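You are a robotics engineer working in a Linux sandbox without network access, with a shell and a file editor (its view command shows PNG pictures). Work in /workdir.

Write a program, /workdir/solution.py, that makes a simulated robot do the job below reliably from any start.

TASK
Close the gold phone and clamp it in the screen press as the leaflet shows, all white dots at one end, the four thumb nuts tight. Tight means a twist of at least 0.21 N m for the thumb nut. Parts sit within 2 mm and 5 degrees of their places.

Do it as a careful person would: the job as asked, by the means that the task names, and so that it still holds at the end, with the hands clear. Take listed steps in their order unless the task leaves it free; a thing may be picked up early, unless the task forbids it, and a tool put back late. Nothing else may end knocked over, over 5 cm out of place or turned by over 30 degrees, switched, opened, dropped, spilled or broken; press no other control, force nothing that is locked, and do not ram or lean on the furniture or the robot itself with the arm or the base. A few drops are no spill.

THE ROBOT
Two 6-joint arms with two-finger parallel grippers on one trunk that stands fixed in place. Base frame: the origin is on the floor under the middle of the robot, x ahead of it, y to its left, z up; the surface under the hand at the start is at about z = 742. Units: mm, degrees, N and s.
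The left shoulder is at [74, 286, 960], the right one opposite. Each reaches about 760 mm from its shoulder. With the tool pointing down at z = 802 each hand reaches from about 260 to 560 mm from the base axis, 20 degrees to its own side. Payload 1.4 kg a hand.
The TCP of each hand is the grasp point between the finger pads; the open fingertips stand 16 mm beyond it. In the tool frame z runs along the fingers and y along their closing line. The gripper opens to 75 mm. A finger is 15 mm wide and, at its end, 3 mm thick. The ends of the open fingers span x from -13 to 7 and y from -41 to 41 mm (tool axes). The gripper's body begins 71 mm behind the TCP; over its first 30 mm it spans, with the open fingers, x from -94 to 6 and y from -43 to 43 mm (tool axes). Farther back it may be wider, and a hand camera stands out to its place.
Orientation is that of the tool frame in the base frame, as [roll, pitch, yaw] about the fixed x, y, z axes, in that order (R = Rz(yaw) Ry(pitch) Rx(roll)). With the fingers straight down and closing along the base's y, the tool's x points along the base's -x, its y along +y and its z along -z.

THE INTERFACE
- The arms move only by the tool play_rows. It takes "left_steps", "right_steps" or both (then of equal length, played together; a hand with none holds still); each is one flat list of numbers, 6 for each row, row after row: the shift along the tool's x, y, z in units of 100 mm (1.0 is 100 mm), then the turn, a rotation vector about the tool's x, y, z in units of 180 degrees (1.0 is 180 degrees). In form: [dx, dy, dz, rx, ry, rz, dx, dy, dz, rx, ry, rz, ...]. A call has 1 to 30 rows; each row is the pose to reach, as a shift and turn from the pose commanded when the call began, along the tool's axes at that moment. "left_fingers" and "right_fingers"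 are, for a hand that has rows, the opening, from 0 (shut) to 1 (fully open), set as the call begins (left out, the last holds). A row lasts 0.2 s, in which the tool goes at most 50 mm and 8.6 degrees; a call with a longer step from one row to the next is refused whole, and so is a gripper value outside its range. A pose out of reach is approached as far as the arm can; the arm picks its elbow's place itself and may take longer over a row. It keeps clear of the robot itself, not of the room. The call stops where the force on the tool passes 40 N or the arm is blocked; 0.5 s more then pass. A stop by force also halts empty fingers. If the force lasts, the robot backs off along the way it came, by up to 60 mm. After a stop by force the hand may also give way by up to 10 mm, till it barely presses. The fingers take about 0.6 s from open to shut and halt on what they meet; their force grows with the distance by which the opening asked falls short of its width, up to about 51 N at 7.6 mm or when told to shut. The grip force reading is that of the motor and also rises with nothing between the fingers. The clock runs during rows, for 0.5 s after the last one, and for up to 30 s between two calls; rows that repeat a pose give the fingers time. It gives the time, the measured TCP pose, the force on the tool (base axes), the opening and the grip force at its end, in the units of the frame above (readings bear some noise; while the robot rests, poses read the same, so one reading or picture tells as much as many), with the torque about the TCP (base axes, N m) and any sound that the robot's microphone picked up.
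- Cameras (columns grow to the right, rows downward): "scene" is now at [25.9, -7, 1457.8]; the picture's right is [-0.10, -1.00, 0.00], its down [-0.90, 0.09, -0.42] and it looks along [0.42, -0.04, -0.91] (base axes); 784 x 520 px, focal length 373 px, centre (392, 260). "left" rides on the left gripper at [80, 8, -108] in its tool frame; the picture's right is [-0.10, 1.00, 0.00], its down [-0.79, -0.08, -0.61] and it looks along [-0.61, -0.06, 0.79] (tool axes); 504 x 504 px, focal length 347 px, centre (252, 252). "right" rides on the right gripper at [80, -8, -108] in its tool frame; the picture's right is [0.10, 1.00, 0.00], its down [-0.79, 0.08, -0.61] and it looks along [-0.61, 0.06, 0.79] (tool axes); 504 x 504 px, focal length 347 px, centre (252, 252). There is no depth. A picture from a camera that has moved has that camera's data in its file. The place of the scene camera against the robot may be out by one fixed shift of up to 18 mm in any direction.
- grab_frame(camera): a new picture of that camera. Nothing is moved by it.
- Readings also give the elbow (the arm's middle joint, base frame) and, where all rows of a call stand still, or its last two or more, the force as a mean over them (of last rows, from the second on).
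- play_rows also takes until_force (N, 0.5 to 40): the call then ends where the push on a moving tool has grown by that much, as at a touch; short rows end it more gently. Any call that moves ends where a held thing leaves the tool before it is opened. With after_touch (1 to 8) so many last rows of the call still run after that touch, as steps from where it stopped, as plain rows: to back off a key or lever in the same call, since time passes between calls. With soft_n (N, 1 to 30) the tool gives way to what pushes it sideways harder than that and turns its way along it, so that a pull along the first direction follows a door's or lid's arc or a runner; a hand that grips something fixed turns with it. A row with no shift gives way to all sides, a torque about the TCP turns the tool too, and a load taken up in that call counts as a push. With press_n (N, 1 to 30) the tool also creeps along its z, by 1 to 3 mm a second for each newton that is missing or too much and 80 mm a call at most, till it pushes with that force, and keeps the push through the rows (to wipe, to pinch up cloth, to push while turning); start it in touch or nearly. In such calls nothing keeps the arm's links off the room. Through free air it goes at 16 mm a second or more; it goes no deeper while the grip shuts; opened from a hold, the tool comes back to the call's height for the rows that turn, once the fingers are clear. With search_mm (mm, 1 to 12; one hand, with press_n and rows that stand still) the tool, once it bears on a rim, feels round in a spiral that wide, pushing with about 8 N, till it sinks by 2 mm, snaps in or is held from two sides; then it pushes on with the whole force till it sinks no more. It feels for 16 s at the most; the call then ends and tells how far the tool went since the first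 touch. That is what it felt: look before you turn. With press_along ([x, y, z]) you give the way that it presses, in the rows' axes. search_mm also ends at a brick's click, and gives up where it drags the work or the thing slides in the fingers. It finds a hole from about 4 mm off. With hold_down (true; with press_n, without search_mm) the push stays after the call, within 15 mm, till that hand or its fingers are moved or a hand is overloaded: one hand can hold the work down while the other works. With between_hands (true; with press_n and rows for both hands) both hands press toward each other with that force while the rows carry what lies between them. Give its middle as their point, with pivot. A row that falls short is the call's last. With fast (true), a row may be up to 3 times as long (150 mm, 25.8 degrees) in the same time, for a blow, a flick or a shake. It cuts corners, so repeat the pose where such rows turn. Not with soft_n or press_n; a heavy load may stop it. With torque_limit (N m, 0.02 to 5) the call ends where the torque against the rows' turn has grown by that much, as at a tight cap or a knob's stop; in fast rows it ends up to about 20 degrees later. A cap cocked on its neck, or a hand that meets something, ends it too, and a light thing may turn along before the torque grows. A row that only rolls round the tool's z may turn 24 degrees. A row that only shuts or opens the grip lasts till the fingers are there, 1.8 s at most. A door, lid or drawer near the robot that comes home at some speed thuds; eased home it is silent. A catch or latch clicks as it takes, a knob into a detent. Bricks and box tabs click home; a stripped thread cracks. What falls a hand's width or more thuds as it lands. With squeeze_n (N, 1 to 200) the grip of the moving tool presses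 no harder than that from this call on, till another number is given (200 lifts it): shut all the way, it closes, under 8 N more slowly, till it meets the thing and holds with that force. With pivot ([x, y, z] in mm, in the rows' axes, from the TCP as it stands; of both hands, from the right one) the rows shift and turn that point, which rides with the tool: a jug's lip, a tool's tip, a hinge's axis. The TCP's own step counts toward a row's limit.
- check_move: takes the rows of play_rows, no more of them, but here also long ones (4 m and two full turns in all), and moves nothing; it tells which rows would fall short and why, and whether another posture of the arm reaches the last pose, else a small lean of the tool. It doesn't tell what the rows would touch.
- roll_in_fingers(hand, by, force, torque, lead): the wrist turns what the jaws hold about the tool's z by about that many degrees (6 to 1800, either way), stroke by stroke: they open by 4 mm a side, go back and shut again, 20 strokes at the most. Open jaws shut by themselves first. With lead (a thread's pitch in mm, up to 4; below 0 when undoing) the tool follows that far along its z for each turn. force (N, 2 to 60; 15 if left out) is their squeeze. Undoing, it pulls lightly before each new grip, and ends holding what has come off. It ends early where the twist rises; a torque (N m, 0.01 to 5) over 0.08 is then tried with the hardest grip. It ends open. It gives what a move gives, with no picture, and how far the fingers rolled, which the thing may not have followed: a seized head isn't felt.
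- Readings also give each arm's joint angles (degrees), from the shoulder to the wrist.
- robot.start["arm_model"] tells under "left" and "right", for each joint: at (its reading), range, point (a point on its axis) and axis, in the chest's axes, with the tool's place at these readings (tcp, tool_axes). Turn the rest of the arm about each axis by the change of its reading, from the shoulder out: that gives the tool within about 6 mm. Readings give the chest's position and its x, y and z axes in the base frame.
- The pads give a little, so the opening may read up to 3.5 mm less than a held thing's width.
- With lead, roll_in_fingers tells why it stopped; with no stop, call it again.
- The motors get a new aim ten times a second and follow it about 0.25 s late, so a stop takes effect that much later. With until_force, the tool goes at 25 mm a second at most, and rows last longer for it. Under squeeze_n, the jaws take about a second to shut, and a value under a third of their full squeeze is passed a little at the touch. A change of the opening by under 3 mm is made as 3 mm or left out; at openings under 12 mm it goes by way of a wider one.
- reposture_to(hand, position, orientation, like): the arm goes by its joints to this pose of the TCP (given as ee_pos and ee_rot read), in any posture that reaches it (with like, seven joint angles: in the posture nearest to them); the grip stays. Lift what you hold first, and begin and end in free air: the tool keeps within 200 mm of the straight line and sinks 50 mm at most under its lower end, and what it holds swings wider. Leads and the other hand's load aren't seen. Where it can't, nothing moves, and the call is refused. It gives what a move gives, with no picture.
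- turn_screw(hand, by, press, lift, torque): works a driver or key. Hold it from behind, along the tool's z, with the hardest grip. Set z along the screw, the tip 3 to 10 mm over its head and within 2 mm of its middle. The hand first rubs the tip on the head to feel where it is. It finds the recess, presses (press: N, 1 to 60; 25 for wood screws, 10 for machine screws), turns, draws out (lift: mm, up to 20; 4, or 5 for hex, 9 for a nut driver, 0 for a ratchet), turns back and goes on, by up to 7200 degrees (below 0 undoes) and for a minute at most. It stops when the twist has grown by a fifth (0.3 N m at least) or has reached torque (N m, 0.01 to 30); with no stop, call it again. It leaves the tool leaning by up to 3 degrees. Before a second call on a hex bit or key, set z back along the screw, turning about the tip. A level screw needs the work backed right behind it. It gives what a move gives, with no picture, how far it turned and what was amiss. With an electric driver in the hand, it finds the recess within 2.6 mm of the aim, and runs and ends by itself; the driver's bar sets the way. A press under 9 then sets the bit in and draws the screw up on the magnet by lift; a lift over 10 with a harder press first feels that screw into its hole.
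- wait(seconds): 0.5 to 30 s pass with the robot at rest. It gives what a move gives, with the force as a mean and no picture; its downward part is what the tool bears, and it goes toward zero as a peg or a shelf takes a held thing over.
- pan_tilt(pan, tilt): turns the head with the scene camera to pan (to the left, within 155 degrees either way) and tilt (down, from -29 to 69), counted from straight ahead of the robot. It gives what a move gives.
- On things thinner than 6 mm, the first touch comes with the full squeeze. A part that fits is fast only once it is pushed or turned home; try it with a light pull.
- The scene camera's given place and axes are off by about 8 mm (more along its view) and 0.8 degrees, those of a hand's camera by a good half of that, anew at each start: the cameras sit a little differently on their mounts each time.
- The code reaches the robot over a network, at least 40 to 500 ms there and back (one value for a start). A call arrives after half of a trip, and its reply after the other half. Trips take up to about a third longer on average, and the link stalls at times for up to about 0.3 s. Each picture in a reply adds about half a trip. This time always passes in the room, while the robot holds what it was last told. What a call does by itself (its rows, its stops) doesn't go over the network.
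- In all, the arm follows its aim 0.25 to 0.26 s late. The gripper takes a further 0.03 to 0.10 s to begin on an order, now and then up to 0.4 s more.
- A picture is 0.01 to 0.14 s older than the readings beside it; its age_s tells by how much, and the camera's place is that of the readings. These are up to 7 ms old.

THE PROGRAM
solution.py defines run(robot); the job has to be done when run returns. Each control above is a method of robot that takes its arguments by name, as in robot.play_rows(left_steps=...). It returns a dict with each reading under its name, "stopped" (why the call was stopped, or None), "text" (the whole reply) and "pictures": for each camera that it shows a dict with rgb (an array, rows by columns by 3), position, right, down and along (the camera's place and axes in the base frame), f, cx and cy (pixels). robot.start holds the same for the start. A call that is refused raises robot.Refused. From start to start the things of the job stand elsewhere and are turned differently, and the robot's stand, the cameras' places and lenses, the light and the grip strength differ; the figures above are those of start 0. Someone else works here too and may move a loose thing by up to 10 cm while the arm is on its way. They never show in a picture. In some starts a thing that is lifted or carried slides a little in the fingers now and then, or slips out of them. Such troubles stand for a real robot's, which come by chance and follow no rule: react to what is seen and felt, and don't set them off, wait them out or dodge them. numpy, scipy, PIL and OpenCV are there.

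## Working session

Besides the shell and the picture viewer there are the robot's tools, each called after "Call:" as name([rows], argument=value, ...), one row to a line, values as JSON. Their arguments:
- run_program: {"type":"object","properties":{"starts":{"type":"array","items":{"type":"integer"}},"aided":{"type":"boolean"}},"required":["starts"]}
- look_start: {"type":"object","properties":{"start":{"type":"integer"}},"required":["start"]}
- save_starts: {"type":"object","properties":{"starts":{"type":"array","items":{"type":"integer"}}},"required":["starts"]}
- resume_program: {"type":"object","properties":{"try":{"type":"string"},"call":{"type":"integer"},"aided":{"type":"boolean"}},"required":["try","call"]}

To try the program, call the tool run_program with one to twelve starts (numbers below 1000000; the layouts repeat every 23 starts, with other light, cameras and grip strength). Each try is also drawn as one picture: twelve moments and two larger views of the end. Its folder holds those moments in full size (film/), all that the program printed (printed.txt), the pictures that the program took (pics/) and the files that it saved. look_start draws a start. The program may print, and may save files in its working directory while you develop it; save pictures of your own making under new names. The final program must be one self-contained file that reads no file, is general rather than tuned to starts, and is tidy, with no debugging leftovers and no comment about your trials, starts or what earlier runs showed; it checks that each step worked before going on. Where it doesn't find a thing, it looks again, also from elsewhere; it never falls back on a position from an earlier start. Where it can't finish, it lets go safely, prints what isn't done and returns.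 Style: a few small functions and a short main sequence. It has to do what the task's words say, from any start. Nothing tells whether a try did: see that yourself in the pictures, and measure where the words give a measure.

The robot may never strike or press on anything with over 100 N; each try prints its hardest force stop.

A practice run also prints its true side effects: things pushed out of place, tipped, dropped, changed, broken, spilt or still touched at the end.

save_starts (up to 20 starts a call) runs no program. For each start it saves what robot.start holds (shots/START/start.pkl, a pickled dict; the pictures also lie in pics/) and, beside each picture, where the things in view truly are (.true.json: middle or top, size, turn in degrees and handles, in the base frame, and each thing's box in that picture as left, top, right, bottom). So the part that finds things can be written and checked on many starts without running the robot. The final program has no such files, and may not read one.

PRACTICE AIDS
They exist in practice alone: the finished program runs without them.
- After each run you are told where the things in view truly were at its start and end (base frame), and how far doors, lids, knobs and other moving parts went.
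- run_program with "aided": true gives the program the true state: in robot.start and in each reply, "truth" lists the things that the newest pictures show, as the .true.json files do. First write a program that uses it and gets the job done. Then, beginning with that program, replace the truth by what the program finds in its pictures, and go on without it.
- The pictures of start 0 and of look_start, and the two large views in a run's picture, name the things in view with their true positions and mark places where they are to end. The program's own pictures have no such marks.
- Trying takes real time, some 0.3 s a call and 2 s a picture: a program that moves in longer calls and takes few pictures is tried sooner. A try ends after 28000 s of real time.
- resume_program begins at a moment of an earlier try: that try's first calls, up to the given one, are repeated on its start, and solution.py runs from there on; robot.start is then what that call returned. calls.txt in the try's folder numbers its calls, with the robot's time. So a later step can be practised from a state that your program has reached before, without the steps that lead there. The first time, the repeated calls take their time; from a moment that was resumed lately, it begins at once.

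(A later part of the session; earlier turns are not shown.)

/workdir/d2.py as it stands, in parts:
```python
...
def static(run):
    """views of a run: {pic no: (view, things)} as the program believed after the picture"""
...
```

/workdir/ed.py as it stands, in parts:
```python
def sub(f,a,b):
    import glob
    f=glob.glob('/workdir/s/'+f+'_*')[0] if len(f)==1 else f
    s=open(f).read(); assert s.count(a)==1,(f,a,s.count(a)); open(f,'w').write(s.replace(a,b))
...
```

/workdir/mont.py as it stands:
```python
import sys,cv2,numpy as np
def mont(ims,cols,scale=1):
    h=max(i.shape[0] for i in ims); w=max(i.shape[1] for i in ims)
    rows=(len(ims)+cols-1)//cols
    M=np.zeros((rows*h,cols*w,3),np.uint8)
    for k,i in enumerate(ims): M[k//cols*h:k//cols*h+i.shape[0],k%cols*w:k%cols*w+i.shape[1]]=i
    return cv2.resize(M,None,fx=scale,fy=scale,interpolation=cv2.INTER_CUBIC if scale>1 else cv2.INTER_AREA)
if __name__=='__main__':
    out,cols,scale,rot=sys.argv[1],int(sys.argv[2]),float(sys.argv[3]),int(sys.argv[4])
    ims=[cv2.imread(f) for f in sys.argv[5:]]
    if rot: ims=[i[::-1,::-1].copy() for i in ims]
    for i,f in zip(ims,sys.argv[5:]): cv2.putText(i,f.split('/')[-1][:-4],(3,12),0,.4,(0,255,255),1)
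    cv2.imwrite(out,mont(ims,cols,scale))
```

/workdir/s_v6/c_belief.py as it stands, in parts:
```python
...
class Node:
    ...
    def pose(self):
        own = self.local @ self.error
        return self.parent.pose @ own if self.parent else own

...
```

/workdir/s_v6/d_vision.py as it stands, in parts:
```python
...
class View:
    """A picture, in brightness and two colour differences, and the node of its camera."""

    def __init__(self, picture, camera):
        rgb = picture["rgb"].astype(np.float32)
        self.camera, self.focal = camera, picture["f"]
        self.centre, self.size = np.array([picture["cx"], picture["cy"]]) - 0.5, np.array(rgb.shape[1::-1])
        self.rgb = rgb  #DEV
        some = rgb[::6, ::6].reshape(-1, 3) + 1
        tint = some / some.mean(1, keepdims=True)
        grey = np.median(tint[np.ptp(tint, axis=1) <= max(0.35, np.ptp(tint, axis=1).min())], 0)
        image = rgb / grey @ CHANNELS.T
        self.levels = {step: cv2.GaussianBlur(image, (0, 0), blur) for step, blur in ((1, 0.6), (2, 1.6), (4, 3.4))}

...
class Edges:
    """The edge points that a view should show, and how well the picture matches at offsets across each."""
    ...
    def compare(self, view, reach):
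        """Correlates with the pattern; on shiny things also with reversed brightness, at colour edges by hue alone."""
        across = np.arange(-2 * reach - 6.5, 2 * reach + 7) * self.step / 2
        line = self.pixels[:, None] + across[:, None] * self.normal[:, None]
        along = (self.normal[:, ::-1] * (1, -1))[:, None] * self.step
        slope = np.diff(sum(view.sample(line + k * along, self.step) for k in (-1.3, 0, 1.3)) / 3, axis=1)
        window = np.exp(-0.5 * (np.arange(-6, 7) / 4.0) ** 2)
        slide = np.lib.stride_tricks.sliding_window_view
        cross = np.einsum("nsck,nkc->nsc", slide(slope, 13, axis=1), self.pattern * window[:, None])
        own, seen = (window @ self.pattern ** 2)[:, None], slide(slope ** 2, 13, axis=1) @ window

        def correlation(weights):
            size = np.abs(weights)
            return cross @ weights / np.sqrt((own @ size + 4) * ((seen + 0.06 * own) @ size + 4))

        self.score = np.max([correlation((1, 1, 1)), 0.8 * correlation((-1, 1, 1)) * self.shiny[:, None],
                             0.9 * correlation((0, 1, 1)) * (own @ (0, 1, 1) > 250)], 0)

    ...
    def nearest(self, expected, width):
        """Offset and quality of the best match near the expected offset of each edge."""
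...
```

```bash
cd /workdir; cat rp.py; cat d2.py; cat zoom.py
```

```text
"""replay helper: bench as logged at a picture"""
from d2 import *
class R0:
    start=pickle.load(open('/workdir/shots/0/start.pkl','rb'))
_G={}
def replay(run,pic):
    if run not in _G: _G.clear(); _G[run]=static(run),{c[3]:c[2].get('truth') for c in calls(run)}
    g,TR=_G[run]; v,p=g.raw[pic]; b=Bench(R0); N=b.belief.nodes
    for kind,pose,m,s,idx,par in sorted(v['things'],key=lambda t:t[0]!='phone' and t[0]!='base' and t[0]!='palm'):
        if par is None: continue
        P=b.room if kind=='palm' else N[par]; N[idx].hang(P,inv(P.pose)@pose,EXACT); N[idx].match,N[idx].seen=m,s
    rgb=p['rgb'] if p['rgb'].ndim==3 else cv2.imdecode(p['rgb'],1)
    cam=b.head if rgb.shape[1]>600 else min(b.arms,key=lambda a:norm(a.tool.pose[:3,3]-v['camera'][:3,3])).camera
    cam.hang(cam.parent,inv(cam.parent.pose)@v['camera'],EXACT)
    return b,View({**p,'rgb':rgb},cam),TR[v['call']]
def from_mark(run,mk):
    b=Bench(R0); s=pickle.load(open(rundir(run)+'/mark_%d.pkl'%mk,'rb')); N=b.belief.nodes; b.belief.cov=s['cov'].copy()
    for n,(p,l,e) in zip(N,s['nodes']): n.parent,n.local,n.error=(None if p is None else N[p]),l,e
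    for a,d in zip(b.arms,s['arms']): a.__dict__.update(d)
    return b
import json,pickle,glob,time,sys,os
from mont import mont
for _f in sorted(glob.glob('/workdir/s/[a-y]_*.py')): exec(compile(open(_f).read(),_f,'exec'))
np.set_printoptions(precision=2,suppress=True,linewidth=200)
def campose(p):
    U,_,V=np.linalg.svd(np.stack([p['right'],p['down'],p['along']],1)); return from_axes(U@V,p['position'])
def draw(view,things,wanted=None,scale=2,crop=None):
    im=cv2.resize(view.rgb[:,:,::-1].astype(np.uint8),None,fx=scale,fy=scale,interpolation=cv2.INTER_CUBIC)
    E=Edges(view,things,wanted or [t for t in things if len(t.shape.samples)],1,3)
    if len(E.owner):
      off,q=E.nearest(np.zeros(len(E.owner)),1)
      for p,o,qq in zip((E.pixels+.5)*scale,off,q):
        cv2.circle(im,(int(p[0]),int(p[1])),0 if scale<3 else 1,(0,255,0) if abs(o)<1.3 and qq>.5 else (255,0,255),-1)
    if crop: im=im[int(crop[2]*scale):int(crop[3]*scale),int(crop[0]*scale):int(crop[1]*scale)].copy()
    return im
def truth_of(things):
    return [(t['name'].split()[-1],shift(*t['centre'][:2],t['foot_top_z'][0])@turn(Z,t['yaw'])) for t in things if 'tablet' not in t['name'] and t['name'].split()[-1] in SHAPES]
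def loadall(f):
    out=[]
    with open(f,'rb') as h:
        while True:
            try: out.append(pickle.load(h))
            except Exception: return out
def rundir(run): return sorted(glob.glob(f'/workdir/runs/{run}*'))[0] if not os.path.isdir(f'/workdir/runs/{run}') else f'/workdir/runs/{run}'
def calls(run): return loadall(rundir(run)+'/calls.pkl')
def dev_log(*a): print(*['%.2f'%x if isinstance(x,float) else x for x in a])
def dev_view(*a): pass
def dev_mark(*a): pass
exec('def dev_find'+open('/workdir/devhead.py').read().split('def dev_find')[1])
def static(run):
    """views of a run: {pic no: (view, things)} as the program believed after the picture"""
    C={c[3]:c for c in calls(run)}; out={}
    S=dict(SHAPES,palm=PALM,deck=DECK,**{'f1':FINGERS[1],'f-1':FINGERS[-1]})
    for v in loadall(rundir(run)+'/views.pkl'):
        k=v['call']
        while C[k][0]!='grab_frame': k-=1
        out[v['pic']]=(v,list(C[k][2]['pictures'].values())[0])
    def get(i):
        v,p=out[i]; B=Belief(); cam=Node(B,None,v['camera'],[0]*6); T=[]
        for kind,pose,m,s,idx,par in v['things']:
            t=Node(B,None,pose,[0]*6,S[kind],kind if kind in SHAPES else 'robot'); t.match,t.seen,t.idx,t.par,t.name=m,s,idx,par,kind; T.append(t)
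        return View({**p,'rgb':p['rgb'] if p['rgb'].ndim==3 else cv2.imdecode(p['rgb'],1)},cam),T
    get.keys=list(out); get.raw=out
    return get
def meas(r,side): return from_axes(Rotation.from_euler('xyz',r[side+'_ee_rot'],degrees=True).as_matrix(),r[side+'_ee_pos'])
def chain(run,side):
    C=calls(run); cmd=meas(C[0][2],side); out=[]; q=joints_for(side,cmd)
    for name,kw,r,n in C[1:]:
        if name=='play_rows' and side+'_steps' in kw:
            rows=np.reshape(kw[side+'_steps'],(-1,6))*np.repeat((100,180),3)
            P=np.array([cmd]+[cmd@from_twist(x) for x in rows]); cmd=P[-1]
            if 'now the measured' in r['text']: cmd=meas(r,side)
            out.append(dict(n=n,Q=joints_for(side,P),q0=q,q=joints_for(side,meas(r,side)),r=r,kw=kw)); q=out[-1]['q']
        elif 'now the measured' in r.get('text',''): cmd=meas(r,side)
    return out
def torques(side,q,r):
    L=list(itertools.accumulate(link_steps(side,q),np.matmul)); p=L[-1][:3,3]
    F,M=np.array(r[side+'_wrist_force']),np.array(r[side+'_torque'])
    return np.array([L[k+1][:3,AXES[k]]@(M+np.cross(p-L[k+1][:3,3],F)/1000) for k in range(6)])
def fineq(r,side='left'):
    j=np.array(r[side+'_joint angles']); s=-1 if side=='left' else 1
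    q=np.array([s*j[0],j[1],j[3]-13.76,j[4]+13.76,s*(j[5]-90),s*j[6]]); T=tool_pose(side,q)
    J=np.array([to_twist(inv(T)@tool_pose(side,q+.01*e))/.01 for e in np.eye(6)]).T
    return q+np.linalg.solve(J.T@J+np.eye(6),J.T@to_twist(inv(T)@meas(r,side)))
def plot(series,out='/workdir/pics/m.png',w=1500,h=170):
    ims=[]
    for name,Y in series:
        Y=np.array(Y,float); im=np.full((h,w,3),255,np.uint8); lo,hi=Y.min(),Y.max(); sc=(h-14)/(hi-lo+1e-9)
        cv2.line(im,(0,int(h-7+lo*sc)),(w,int(h-7+lo*sc)),(200,200,200)); cv2.line(im,(0,h-1),(w,h-1),(0,0,0))
        for y,c in zip(Y,[(255,0,0),(0,0,255),(0,160,0),(0,0,0)]):
            p=np.c_[np.linspace(5,w-5,len(y)),h-7-(y-lo)*sc].astype(int); cv2.polylines(im,[p],False,c,1,cv2.LINE_AA)
            for x in p: cv2.circle(im,tuple(map(int,x)),2,c,-1)
        cv2.putText(im,'%s %.2f..%.2f'%(name,lo,hi),(w-220,14),0,.5,(0,0,0)); ims.append(im)
    cv2.imwrite(out,np.vstack(ims))
"""zoom.py kind size cols run:pic ... : raw + overlay close-ups round a part"""
from d2 import *
kind,size,cols=sys.argv[1],int(sys.argv[2]),int(sys.argv[3]); ims=[]; G={}
for a in sys.argv[4:]:
    run,i=a.split(':'); G.setdefault(run,None); G[run]=G[run] or static(run); v,T=G[run](int(i))
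    t=max([t for t in T if t.name==kind],key=lambda t:(t.pose[2,3]>770)*1e3*(kind=="pad")+t.seen)
    p=v.project(apply(t.pose,np.vstack([s.corners for s in t.shape.solids])))[0]; c=(p.min(0)+p.max(0))/2; r=np.ptp(p,axis=0).max()/2+12; s=size/(2*r)
    M=np.array([[s,0,size/2-s*c[0]],[0,s,size/2-s*c[1]]])
    im=cv2.warpAffine(v.rgb[:,:,::-1].astype(np.uint8),M,(size,size),flags=cv2.INTER_CUBIC); im=(255*(im/max(100,np.percentile(im,99.5))).clip(0,1)**.7).astype(np.uint8)
    E=Edges(v,T,[t],1,3)
    if len(E.owner):
        off,q=E.nearest(np.zeros(len(E.owner)),1)
        for pp,o,qq in zip(E.pixels@M[:,:2].T+M[:,2],off,q): cv2.circle(im,(int(round(pp[0])),int(round(pp[1]))),1,(0,255,0) if abs(o)<1.3 and qq>.5 else (255,0,255),-1)
    cv2.putText(im,a+' %.2f'%t.match,(4,16),0,.5,(0,255,255),1); ims.append(im)
cv2.imwrite('/workdir/pics/m.png',mont(ims,cols))
```

```bash
cd /workdir && cat ed.py && cat s/b_shapes.py | head -80 && cat > /tmp/e.py <<'EOF'
from ed import *
sub('d','''        self.levels = {step''','''        self.glare = cv2.blur(rgb[..., 0], (5, 5)) > 240
        self.levels = {step''')
sub('d','''"""A picture, in brightness and two colour differences, and the node of its camera."""''','''"""A picture, in brightness and two colour differences, where its red is clipped, and the node of its camera."""''')
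sub('d','''        self.score = np.max([correlation((1, 1, 1)), 0.8 * correlation((-1, 1, 1)) * self.shiny[:, None],
                             0.9 * correlation((0, 1, 1)) * (own @ (0, 1, 1) > 250)], 0)''','''        glare = view.glare[tuple(self.pixels.round().astype(int).T[::-1])]
        self.score = np.max([correlation((1, 1, 1)), 0.8 * correlation((-1, 1, 1)) * self.shiny[:, None],
                             0.9 * correlation((1, 0, 1)) * glare[:, None],
                             0.9 * correlation((0, 1, 1)) * (own @ (0, 1, 1) > 250)], 0)''')
sub('d','''"""Correlates with the pattern; on shiny things also with reversed brightness, at colour edges by hue alone."""''','''"""Correlates with the pattern: also with reversed brightness if shiny, without red in glare, by hue alone."""''')
EOF
PYTHONPATH=. python3 /tmp/e.py
cat > t44.py <<'EOF'
from d2 import *
run=sys.argv[1]; g=static(run)
for i in range(int(sys.argv[2]),int(sys.argv[3])):
    if i not in g.keys: continue
    v,T=g(i); pads=[t for t in T if t.name==sys.argv[4]]; t=max(pads,key=lambda t:t.pose[2,3])
    E=Edges(v,T,[t],1,3)
    if len(E.owner):
        off,q=E.nearest(np.zeros(len(E.owner)),1); print(i,'logged %.2f'%t.match,'now %.2f'%(E.weight@(q*(abs(off)<1.3))/E.weight.sum()),'any %.2f'%(E.weight@q/E.weight.sum()),'seen %.0f'%E.weight.sum(),'glare %.2f'%v.glare.mean())
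EOF
python3 t44.py 042_start60 60 82 pad 2>&1 | tail -30
```

```text
def sub(f,a,b):
    import glob
    f=glob.glob('/workdir/s/'+f+'_*')[0] if len(f)==1 else f
    s=open(f).read(); assert s.count(a)==1,(f,a,s.count(a)); open(f,'w').write(s.replace(a,b))
def func(f,name,text):
    """replace a def (any indent) by text"""
    import glob,re
    f=glob.glob('/workdir/s/'+f+'_*')[0] if len(f)==1 else f
    L=open(f).read().split('\n'); I=[i for i,l in enumerate(L) if re.match(r'\s*(def|class) '+name+r'[(:]',l)]; assert len(I)==1,(name,I)
    i=I[0]; ind=len(L[i])-len(L[i].lstrip()); j=i+1
    while j<len(L) and (not L[j].strip() or len(L[j])-len(L[j].lstrip())>ind): j+=1
    while not L[j-1].strip(): j-=1
    if not text:
        while j<len(L)-1 and not L[j].strip(): j+=1
    open(f,'w').write('\n'.join(L[:i]+(text.strip('\n').split('\n') if text else [])+L[j:]))


# ---------------------------------------------------------------- shapes

class Solid:
    """A convex body of one colour. Upright faces are darker by `shade`; `trust` weighs its edges."""

    def __init__(self, corners, colour, shade=0.65, trust=1.0):
        self.corners, self.colour, self.shade, self.trust = np.array(corners, float), colour, shade, trust
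        hull = ConvexHull(self.corners)
        self.planes, face = np.unique(hull.equations.round(6) + 0.0, axis=0, return_inverse=True)
        face, normals = face.ravel(), self.planes[:, :3]
        self.edges = [(*self.corners[np.delete(hull.simplices[i], k)], normals[face[i]], normals[face[j]])
                      for i, near in enumerate(hull.neighbors) for k, j in enumerate(near) if face[i] < face[j]]

    def colours(self, up):
        return np.outer(self.shade + (1 - self.shade) * np.abs(self.planes[:, :3] @ up), self.colour)

    def samples(self, spacing):
        """Rows of point, edge direction, the two face normals and weight."""
        printed = np.ptp(self.corners[:, 2]) < 0.25
        for a, b, one, other in self.edges:
            length = norm(b - a)
            if self.trust and length > 0.3 and not (printed and max(one[2], other[2]) < 0.9):
                count, weight = max(1, round(length / spacing)), self.trust * min(1, length / spacing)
                for k in range(count):
                    yield [*(a + (b - a) * (k + 0.5) / count), *((b - a) / length), *one, *other, weight]


class Shape:
    """Solids that move as one: the main body, the mark that tells its ends apart, and the rest."""

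    def __init__(self, spacing, *solids):
        self.solids = solids
        self.samples = np.array([row for solid in solids for row in solid.samples(spacing)]).reshape(-1, 13)
        self.half, self.face = solids[0].corners.max(0)[:2], solids[0].corners[:, 2].max()
        self.top = max(solid.corners[:, 2].max() for solid in solids)

    def grid(self, along, across, height):
        """Points spread over its outline."""
        return combinations(np.linspace(-1, 1, along), np.linspace(-1, 1, across), (1,)).T * (*self.half, height)

    def foot(self, pose, along, across):
        """Points spread over the side that is down at a pose."""
        return self.grid(along, across, self.top * (tilt(pose) > 110))

    def upturned(self):
        return shift(z=self.top) @ turn(X, 180.0)


def prism(outline, low, high, colour, **look):
    return Solid([(x, y, z) for x, y in outline for z in (low, high)], colour, **look)


def box(x0, x1, y0, y1):
    return np.array([(x0, y0), (x1, y0), (x1, y1), (x0, y1)], float)


def disc(x, y, radius, step=30):
    angle = np.radians(np.arange(0, 360, step))
    return np.stack([x + radius * np.cos(angle), y + radius * np.sin(angle)], 1)


def rounded(length, width, radius):
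    angle = np.radians([90 * corner + 30 * k for corner in range(4) for k in range(4)])
    middles = np.repeat(CORNERS, 4, 0) * (np.array([length, width]) / 2 - radius)
    return middles + radius * np.stack([np.cos(angle), np.sin(angle)], 1)


def rim(outer, inner, low, high, colour, **look):
    return [prism([outer[k - 1], outer[k], inner[k], inner[k - 1]], low, high, colour, **look)
            for k in range(len(outer))]


def corner_guides(middle, half, leg, thick, low, high):
    x, y = half
    legs = box(x, x + thick, y - leg, y + thick), box(x - leg, x, y, y + thick)
    return [prism(one * corner + middle, low, high, BLACK, shade=0.9) for corner in CORNERS for one in legs]


60 logged 0.02 now 0.04 any 0.09 seen 21 glare 0.10
61 logged 0.12 now 0.09 any 0.09 seen 21 glare 0.10
71 logged 0.28 now 0.28 any 0.33 seen 148 glare 0.35
72 logged 0.72 now 0.93 any 0.93 seen 90 glare 0.31
73 logged 0.54 now 0.83 any 0.84 seen 91 glare 0.34
74 logged 0.57 now 0.76 any 0.78 seen 91 glare 0.31
75 logged 0.51 now 0.80 any 0.80 seen 89 glare 0.37
76 logged 0.43 now 0.66 any 0.71 seen 131 glare 0.31
77 logged 0.25 now 0.43 any 0.45 seen 129 glare 0.32
78 logged 1.00 now 1.00 any 1.00 seen 67 glare 0.00
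79 logged 0.05 now 0.28 any 0.42 seen 138 glare 0.48
80 logged 1.00 now 1.00 any 1.00 seen 67 glare 0.00
81 logged 0.05 now 0.24 any 0.41 seen 144 glare 0.47
```

```bash
cd /workdir; python3 zoom.py pad 500 3 042_start60:71 042_start60:77 042_start60:79 2>&1 | tail; sed -n 80,130p s/b_shapes.py
```

```text
def finger(side):
    tip = [(x, y, 16) for x in (7, -5) for y in (0, 2)]
    knee = [(6.5, 0, -11), (6.5, 7.3, -11), (-25, 0.8, -11), (-25, 7, -11)]
    root = [(6.5, 3, -61), (6.5, 24, -61), (6.5, 24, -52), (-70, 3, -45), (-70, 24, -45), (-70, 3, -61)]
    return Shape(1.5, Solid(np.array(tip + knee) * (1, side, 1), CHARCOAL, shade=1),
                 Solid(np.array(knee + root) * (1, side, 1), CHARCOAL, shade=1, trust=0.3))


BLACK, CHARCOAL, WHITE, STEEL, BRASS = (30, 30, 30), (45, 45, 45), (220, 218, 210), (170, 170, 170), (170, 130, 55)
CORNERS = np.array([(1, 1), (-1, 1), (-1, -1), (1, -1)])
STUDS, STUD_TOP, GUIDE_TOP, RAIL_HEIGHT = CORNERS * (72.0, 45.0), 55.0, 24.0, 7.0
BOARD_POCKET, BATTERY_POCKET = (-39.0, -3.0), (20.0, 0.0)
SHAPES = {
    "mat": Shape(10, prism(box(-175, 175, -277.5, 277.5), -2, 0, (105, 105, 105), shade=0.8, trust=0.3),
                 prism(box(-205, 440, -308, 295), -30, -2, WHITE, trust=0)),
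    "base": Shape(3, prism(rounded(179.7, 121.5, 7.4), 3, 16, (165, 55, 50)),
                  prism(disc(-79, 0, 7.4), 16, 16.2, WHITE),
                  *corner_guides((0, 0), (62.9, 29.8), 16, 3.4, 16, GUIDE_TOP),
                  *[prism(disc(*stud, 4), 16, 36, (140, 90, 85), shade=0.8, trust=0) for stud in STUDS],
                  *[prism(disc(*stud, 4), 36, STUD_TOP, STEEL, shade=0.8, trust=0.6) for stud in STUDS]),
    "plate": Shape(3, prism(box(-84, 84, -56, 56), 0, 5, (190, 190, 195), shade=0.55),
                   prism(disc(0, 0, 14), 12, 27, CHARCOAL),
                   *[prism(disc(*stud, 5), 5, 5.1, CHARCOAL) for stud in STUDS]),
    "pad": Shape(2.5, prism(rounded(123.8, 57.8, 6.5), 1.1, 5, (235, 95, 45), shade=0.75)),
    "screen": Shape(2.5, prism(rounded(123.8, 57.7, 6.4), 1.2, 3, (42, 42, 42), shade=0.9, trust=0.6),
                    prism(disc(-56, 18, 3.3), 3, 3.1, WHITE, trust=3),
                    prism(box(-57, -55.1, -5.6, 5.6), 3, 3.1, (150, 150, 150), trust=2)),
    "phone": Shape(2.5, prism(rounded(123.5, 57.5, 7), 1, 1.1, (150, 125, 85), trust=0),
                   prism(disc(-52.1, 22.1, 3.15), 1.3, 1.5, WHITE),
                   *rim(rounded(124, 58, 7), rounded(120.4, 54.4, 5.2), 1.2, 6.4, (200, 170, 115), shade=0.42, trust=0.6),
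                   prism(rounded(116, 49.7, 3), 1.1, 1.3, (85, 85, 87), trust=0.3),
                   *corner_guides(BOARD_POCKET, (15.5, 18.5), 7, 1.6, 1.3, 2.2),
                   *corner_guides(BATTERY_POCKET, (34.6, 17.5), 10, 1.6, 1.3, 2.2)),
    "battery": Shape(2, prism(box(-33.6, 33.6, -16.8, 16.8), 1.1, 2.7, STEEL, trust=0),
                     prism(box(21.6, 30.3, -14.9, 14.9), 4, 4.1, (60, 120, 205)),
                     prism(box(-27.9, 33.7, -16.9, 16.9), 0.7, 4, (175, 175, 178), shade=0.55),
                     prism(box(-34, -27.9, -17, 17), 1, 2.8, (205, 135, 55), shade=0.85)),
    "nut": Shape(1.5, prism(disc(0, 0, 13.8, 15), 5, 15, BRASS, shade=0.6),
                 prism(disc(0, 0, 4.2), -0.1, 15.1, (30, 22, 10), trust=0.7),
                 prism(disc(0, 0, 7.5), 0, 5, BRASS, shade=0.7, trust=0.7)),
    "board": Shape(1.5, prism(box(-14.85, 14.85, -17.9, 17.9), 0.3, 2.3, (35, 85, 50), shade=0.75),
                   prism(box(8.45, 13.7, -7.2, 7.2), 2.3, 2.5, (200, 110, 45)),
                   prism(box(-13, 5.1, -16.15, 16.15), 2.3, 4, (150, 148, 142), shade=0.5)),
    "rails": Shape(3, *[prism(box(x - 3, x + 3, -25, 25), 0, RAIL_HEIGHT, CHARCOAL, trust=0) for x in (40, -40)]),
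}
SYMMETRY = {"pad": 180, "plate": 180, "nut": 8}
FINGERS = {side: finger(side) for side in (1, -1)}
PALM = Shape(1, prism(box(-94, 9, -90, 90), -100, -55, CHARCOAL, trust=0))
DECK = Shape(1, prism(box(-200, 178, -455, 455), 870, 895, CHARCOAL, trust=0))
```

View /workdir/pics/m.png

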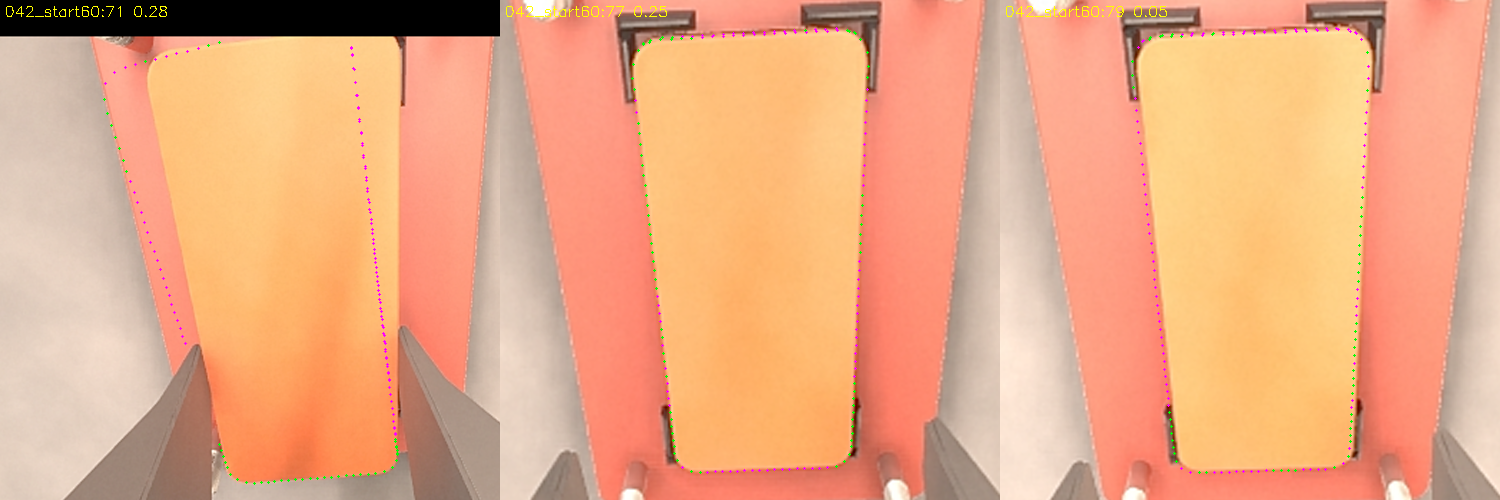

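```bash
cd /workdir && cat s/c_belief.py s/f_bench.py
```

```text
# ---------------------------------------------------------------- belief

class Node:
    """A frame that hangs on a parent frame; `error` is what the pictures have taught about it."""

    def __init__(self, belief, parent, local, sigma, shape=None, kind="robot"):
        self.belief, self.shape, self.kind = belief, shape, kind
        self.rows = slice(len(belief.cov), len(belief.cov) + 6)
        belief.nodes.append(self)
        belief.cov = np.pad(belief.cov, (0, 6))
        self.seen = self.match = self.wound = 0.0
        self.hang(parent, local, sigma)

    @property
    def pose(self):
        own = self.local @ self.error
        return self.parent.pose @ own if self.parent else own

    def rests_on(self, other):
        return bool(self.parent) and (self.parent is other or self.parent.rests_on(other))

    def hang(self, parent, local, sigma):
        self.parent, self.local, self.error = parent, local, np.eye(4)
        self.forget(1.0, sigma)

    def forget(self, share, sigma):
        """Lets a share of what was learnt fade back to zero, give or take `sigma`."""
        kept = np.sqrt(1 - share)
        self.error = from_twist(kept * to_twist(self.error))
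        self.belief.cov[self.rows] *= kept
        self.belief.cov[:, self.rows] *= kept
        self.doubt(np.sqrt(share) * np.array(sigma))

    def doubt(self, sigma):
        self.belief.cov[self.rows, self.rows] += np.diag(np.square(sigma))

    def jacobian(self, frame):
        """How all errors move this node, as a twist in `frame`."""
        result, back, node = np.zeros((6, len(self.belief.cov))), inv(frame), self
        while node:
            pose = back @ node.pose
            result[:, node.rows] = np.kron(np.eye(2), pose[:3, :3])
            result[:3, node.rows][:, 3:] = np.radians(np.cross(pose[:3, 3], pose[:3, :3].T).T)
            node = node.parent
        return result


class Belief:
    """All frames and the joint covariance of their errors."""

    def __init__(self):
        self.nodes, self.cov = [], np.zeros((0, 0))

    def save(self):
        return self.cov.copy(), [dict(vars(node)) for node in self.nodes]

    def restore(self, saved):
        self.cov = saved[0].copy()
        for node, state in zip(self.nodes, saved[1]):
            vars(node).update(state)

    def nudge(self, change):
        for node in self.nodes:
            node.error = node.error @ from_twist(change[node.rows])


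# ---------------------------------------------------------------- the bench as the robot knows it

KINDS = ("base", "plate", "pad", "pad", "screen", "phone", "battery", "nut", "nut", "nut", "nut", "board")
LYING = (4, 4, 0.1, 0.1, 0.1, 5)
EXACT, NOWHERE = np.zeros(6), shift(z=-SURFACE)
LEAST_MERIT = {"mat": 1.02, "nut": 1.15, "battery": 1.05, "board": 0.85, "phone": 0.75}


class Bench:
    """The robot, the mat and the parts, and the ways to look at them."""

    def __init__(self, robot):
        self.robot, self.belief = robot, Belief()
        self.room = Node(self.belief, None, np.eye(4), EXACT, DECK)
        self.arms = [Arm(robot, side, self.room) for side in SHOULDER]
        self.arms[1].other, self.arms[0].other = self.arms
        self.head, self.place = (Node(self.belief, self.room, np.eye(4), EXACT) for _ in range(2))
        self.mat, self.rails, *self.parts = [Node(self.belief, self.room, NOWHERE, EXACT, SHAPES[kind], kind)
                                             for kind in ("mat", "rails", *KINDS)]
        self.base, self.screen, self.phone = (self.parts[KINDS.index(kind)] for kind in ("base", "screen", "phone"))

    def scenery(self):
        hands = [node for arm in self.arms for node in (arm.tool, *arm.fingers)]
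        return [self.mat, self.room, *hands, *[thing for thing in (self.rails, *self.parts) if thing.pose[2, 3] > 0]]

    def picture(self, arm):
        """A view from a hand, taken once the arm has stopped swinging."""
        for _ in range(5):
            picture = self.robot.grab_frame(camera=arm.side)["pictures"][arm.side]
            swing = to_twist(inv(arm.measured @ arm.camera.local) @ camera_pose(picture))
            if norm(swing[:3]) < 2 and norm(swing[3:]) < 0.35:
                break
            dev_log("  swinging", swing)  #DEV
            arm.rest()
        travelled = norm((arm.joints - arm.pictured) * (1, 1, 0.5, 0.5, 0.5, 0.3))
        arm.tool.forget(min(1.0, 0.1 + travelled / 40), SLACK)
        arm.pictured = arm.joints
        return View(picture, arm.camera)

    def overview(self, pan, down):
        self.robot.pan_tilt(pan=pan, tilt=down)
        self.robot.wait(seconds=0.5)
        picture = self.robot.grab_frame(camera="scene")["pictures"]["scene"]
        self.head.hang(self.room, camera_pose(picture), (12, 12, 15, 0.6, 0.6, 0.6))
        return View(picture, self.head)

    def track(self, view, schedule):
        """Fits all that is known to a view, and turns round the parts that show their mark at the other end."""
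        things = self.scenery()
        wanted = [thing for thing in things if thing.kind != "robot" or thing.parent is view.camera.parent]
        align(view, things, wanted, schedule)
        for part in self.parts:
            marked = part.kind not in SYMMETRY and part.parent is self.room and view.camera is not self.head
            if marked and part.seen > WELL_SEEN and part.match > GOOD_MATCH and view.shows_reversed(things, part):
                dev_log("REVERSED", part.kind)  #DEV
                self.lay(part, part.pose @ turn(Z, 180.0))
                align(view, things, [part], NEAR)
        dev_view(self, view)  #DEV

    def look(self, arm, part):
        """Updates the belief from a hand's view; with more doubt if the part at work or the press fits poorly."""
        view, before = self.picture(arm), self.belief.save()
        self.track(view, NEAR)
        matches = {thing: thing.match for thing in (part, self.base) if thing.seen > WELL_SEEN}
        if min(matches.values(), default=1) < SURE_MATCH:
            first = self.belief.save()
            self.belief.restore(before)
            arm.tool.doubt((3, 3, 3, 0.7, 0.7, 0.7))
            self.base.doubt((3, 3, 0, 0, 0, 3))
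            part.doubt((4, 4, 1.5, 3, 3, 6))
            self.track(view, WIDE)
            dev_log("  second look", list(matches.values()), [thing.match for thing in matches])  #DEV
            if sum(thing.match - match for thing, match in matches.items()) < 0.08:
                self.belief.restore(first)
        return view

    def lay(self, part, pose):
        """Takes a part to lie at a pose: flat if that is all on the mat, else the more roughly the more it leans."""
        corners = apply(inv(self.mat.pose) @ pose, part.shape.foot(pose, 2, 2))
        flat = part is self.mat or (np.abs(corners) < (*(self.mat.shape.half + 3), 1)).all()
        lean = min(8.0, 2.5 + tilt(pose) / 4)
        part.hang(self.room, pose, LYING if flat else (4, 4, 1 + lean / 4, lean, lean, 3 + lean))

    def on_bench(self, pose, margin=0):
        x, y, _ = apply(inv(self.mat.pose), pose[:3, 3])
        return abs(x) < 210 - margin and margin - 320 < y < 290 - margin

    def supports(self, part):
        return [thing for thing in self.scenery() if thing.kind != "robot" and thing is not part and not thing.rests_on(part)]

    def settled(self, view, part, pose):
        """Where a part that is seen at this pose truly lies: along the line of sight, where it meets what is there."""
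        sight = pose[:3, 3] - view.camera.pose[:3, 3]
        poses = shift(*np.outer(sight / sight[Z], SURFACE + np.arange(60, -4, -2) - pose[2, 3])) @ pose
        foot = apply(poses, part.shape.foot(pose, 13, 7) * (0.85, 0.85, 1))
        sunk = (tops(self.supports(part), foot) > foot[..., Z] - 1).mean(1)
        return poses[np.argmax(sunk >= min(0.07, sunk.max()))]

    def perches(self, view, part, pose):
        """The ways in which a part that is seen at this pose may lean on other things."""
        steps = {"nut": (20, 45, 90), "board": (18, 38, 58), "battery": (18, 38, 58)}.get(part.kind, (10, 24))
        way, angle = combinations(range(0, 360, 45), steps)
        leaning = shift(z=0.6 * part.shape.face) @ turn(Z, way) @ turn(X, angle) @ turn(Z, -way) @ shift(z=-0.6 * part.shape.face)
        return [self.settled(view, part, one) for one in pose @ leaning]

    def try_pose(self, view, part, pose, strayed):
        """How well a part fits a view when it is matched from this pose on, and the belief that results."""
        before = self.belief.save()
        for _ in range(1 + (tilt(pose) > 30)):
            self.lay(part, pose)
            align(view, self.scenery(), [part], NEAR if view.camera is not self.head or part is self.mat else FINE)
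            pose = part.pose
        hidden = strayed and part.kind != "nut" and not view.shows_face(self.scenery(), part)
        credible = part.seen > WELL_SEEN / (1 + (part is self.mat)) and not hidden
        result = part.match * credible, self.belief.save()
        self.belief.restore(before)
        return result

    def check_side(self, view, nut):
        """Takes a nut to lie the other way up if that fits the view better."""
        match, belief = self.try_pose(view, nut, nut.pose @ nut.shape.upturned(), False)
        if match > max(SURE_MATCH, nut.match, self.try_pose(view, nut, nut.pose, False)[0]):
            dev_log("OTHER SIDE", match, nut.match)  #DEV
            self.belief.restore(belief)

    def guesses(self, view, part, around, radius, strayed):
        """Likeness and pose of the few spots in a view that look most like a part."""
        before = self.belief.save()
        ground = [thing for thing in self.scenery() if thing is not part and (thing is self.mat or thing.rests_on(part))]
        others = [thing for thing in self.scenery()
                  if thing not in (part, *ground) and (not strayed or thing.kind in ("robot", part.kind))]
        found, may_flip = [], strayed and part.kind in ("board", "battery")
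        for attitude, least in ((np.eye(4), 0.12), (part.shape.upturned(), 0.45))[:1 + may_flip]:
            part.hang(self.room, shift(*around) @ turn(Z, heading(part.pose)), LYING)
            found += [(likeness, pose) for likeness, pose in likely_poses(view, part, attitude, ground, others, radius)
                      if likeness > least and (self.on_bench(pose) if ground else pose[:2, 0] @ pose[:2, 3] > 0)]
        self.belief.restore(before)
        found.sort(key=lambda guess: -guess[0])
        return [(likeness, pose) for likeness, pose in found[:3] if likeness > 0.7 * found[0][0]]

    def find(self, view, part, around, radius, strayed=False):
        """Seeks a part in a view, near a point at the height of its foot. One that has strayed may lie on others."""
        def rate(likeness, poses):
            for pose in poses:
                match, belief = self.try_pose(view, part, pose, strayed)
                options.append((match + likeness, belief))
                dev_find(self, part, belief, match, likeness)  #DEV

        least = LEAST_MERIT.get(part.kind, 0.9) + 0.1 * (strayed and part.kind != "nut")
        options, guesses = [(least, self.belief.save())], self.guesses(view, part, around, radius, strayed)
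        for likeness, pose in guesses:
            rate(likeness, [pose, self.settled(view, part, pose)] if strayed else [pose])
        for likeness, pose in guesses[:2]:
            if strayed and part is not self.base and max(merit for merit, _ in options) < likeness + 0.85:
                rate(likeness - 0.1, self.perches(view, part, pose))
        merit, belief = max(options, key=lambda option: option[0])
        self.belief.restore(belief)
        dev_log("found" if merit > least else "not found", part.kind, part.pose[:3, 3], heading(part.pose), tilt(part.pose), part.match, merit, len(options))  #DEV
        return merit > least
```

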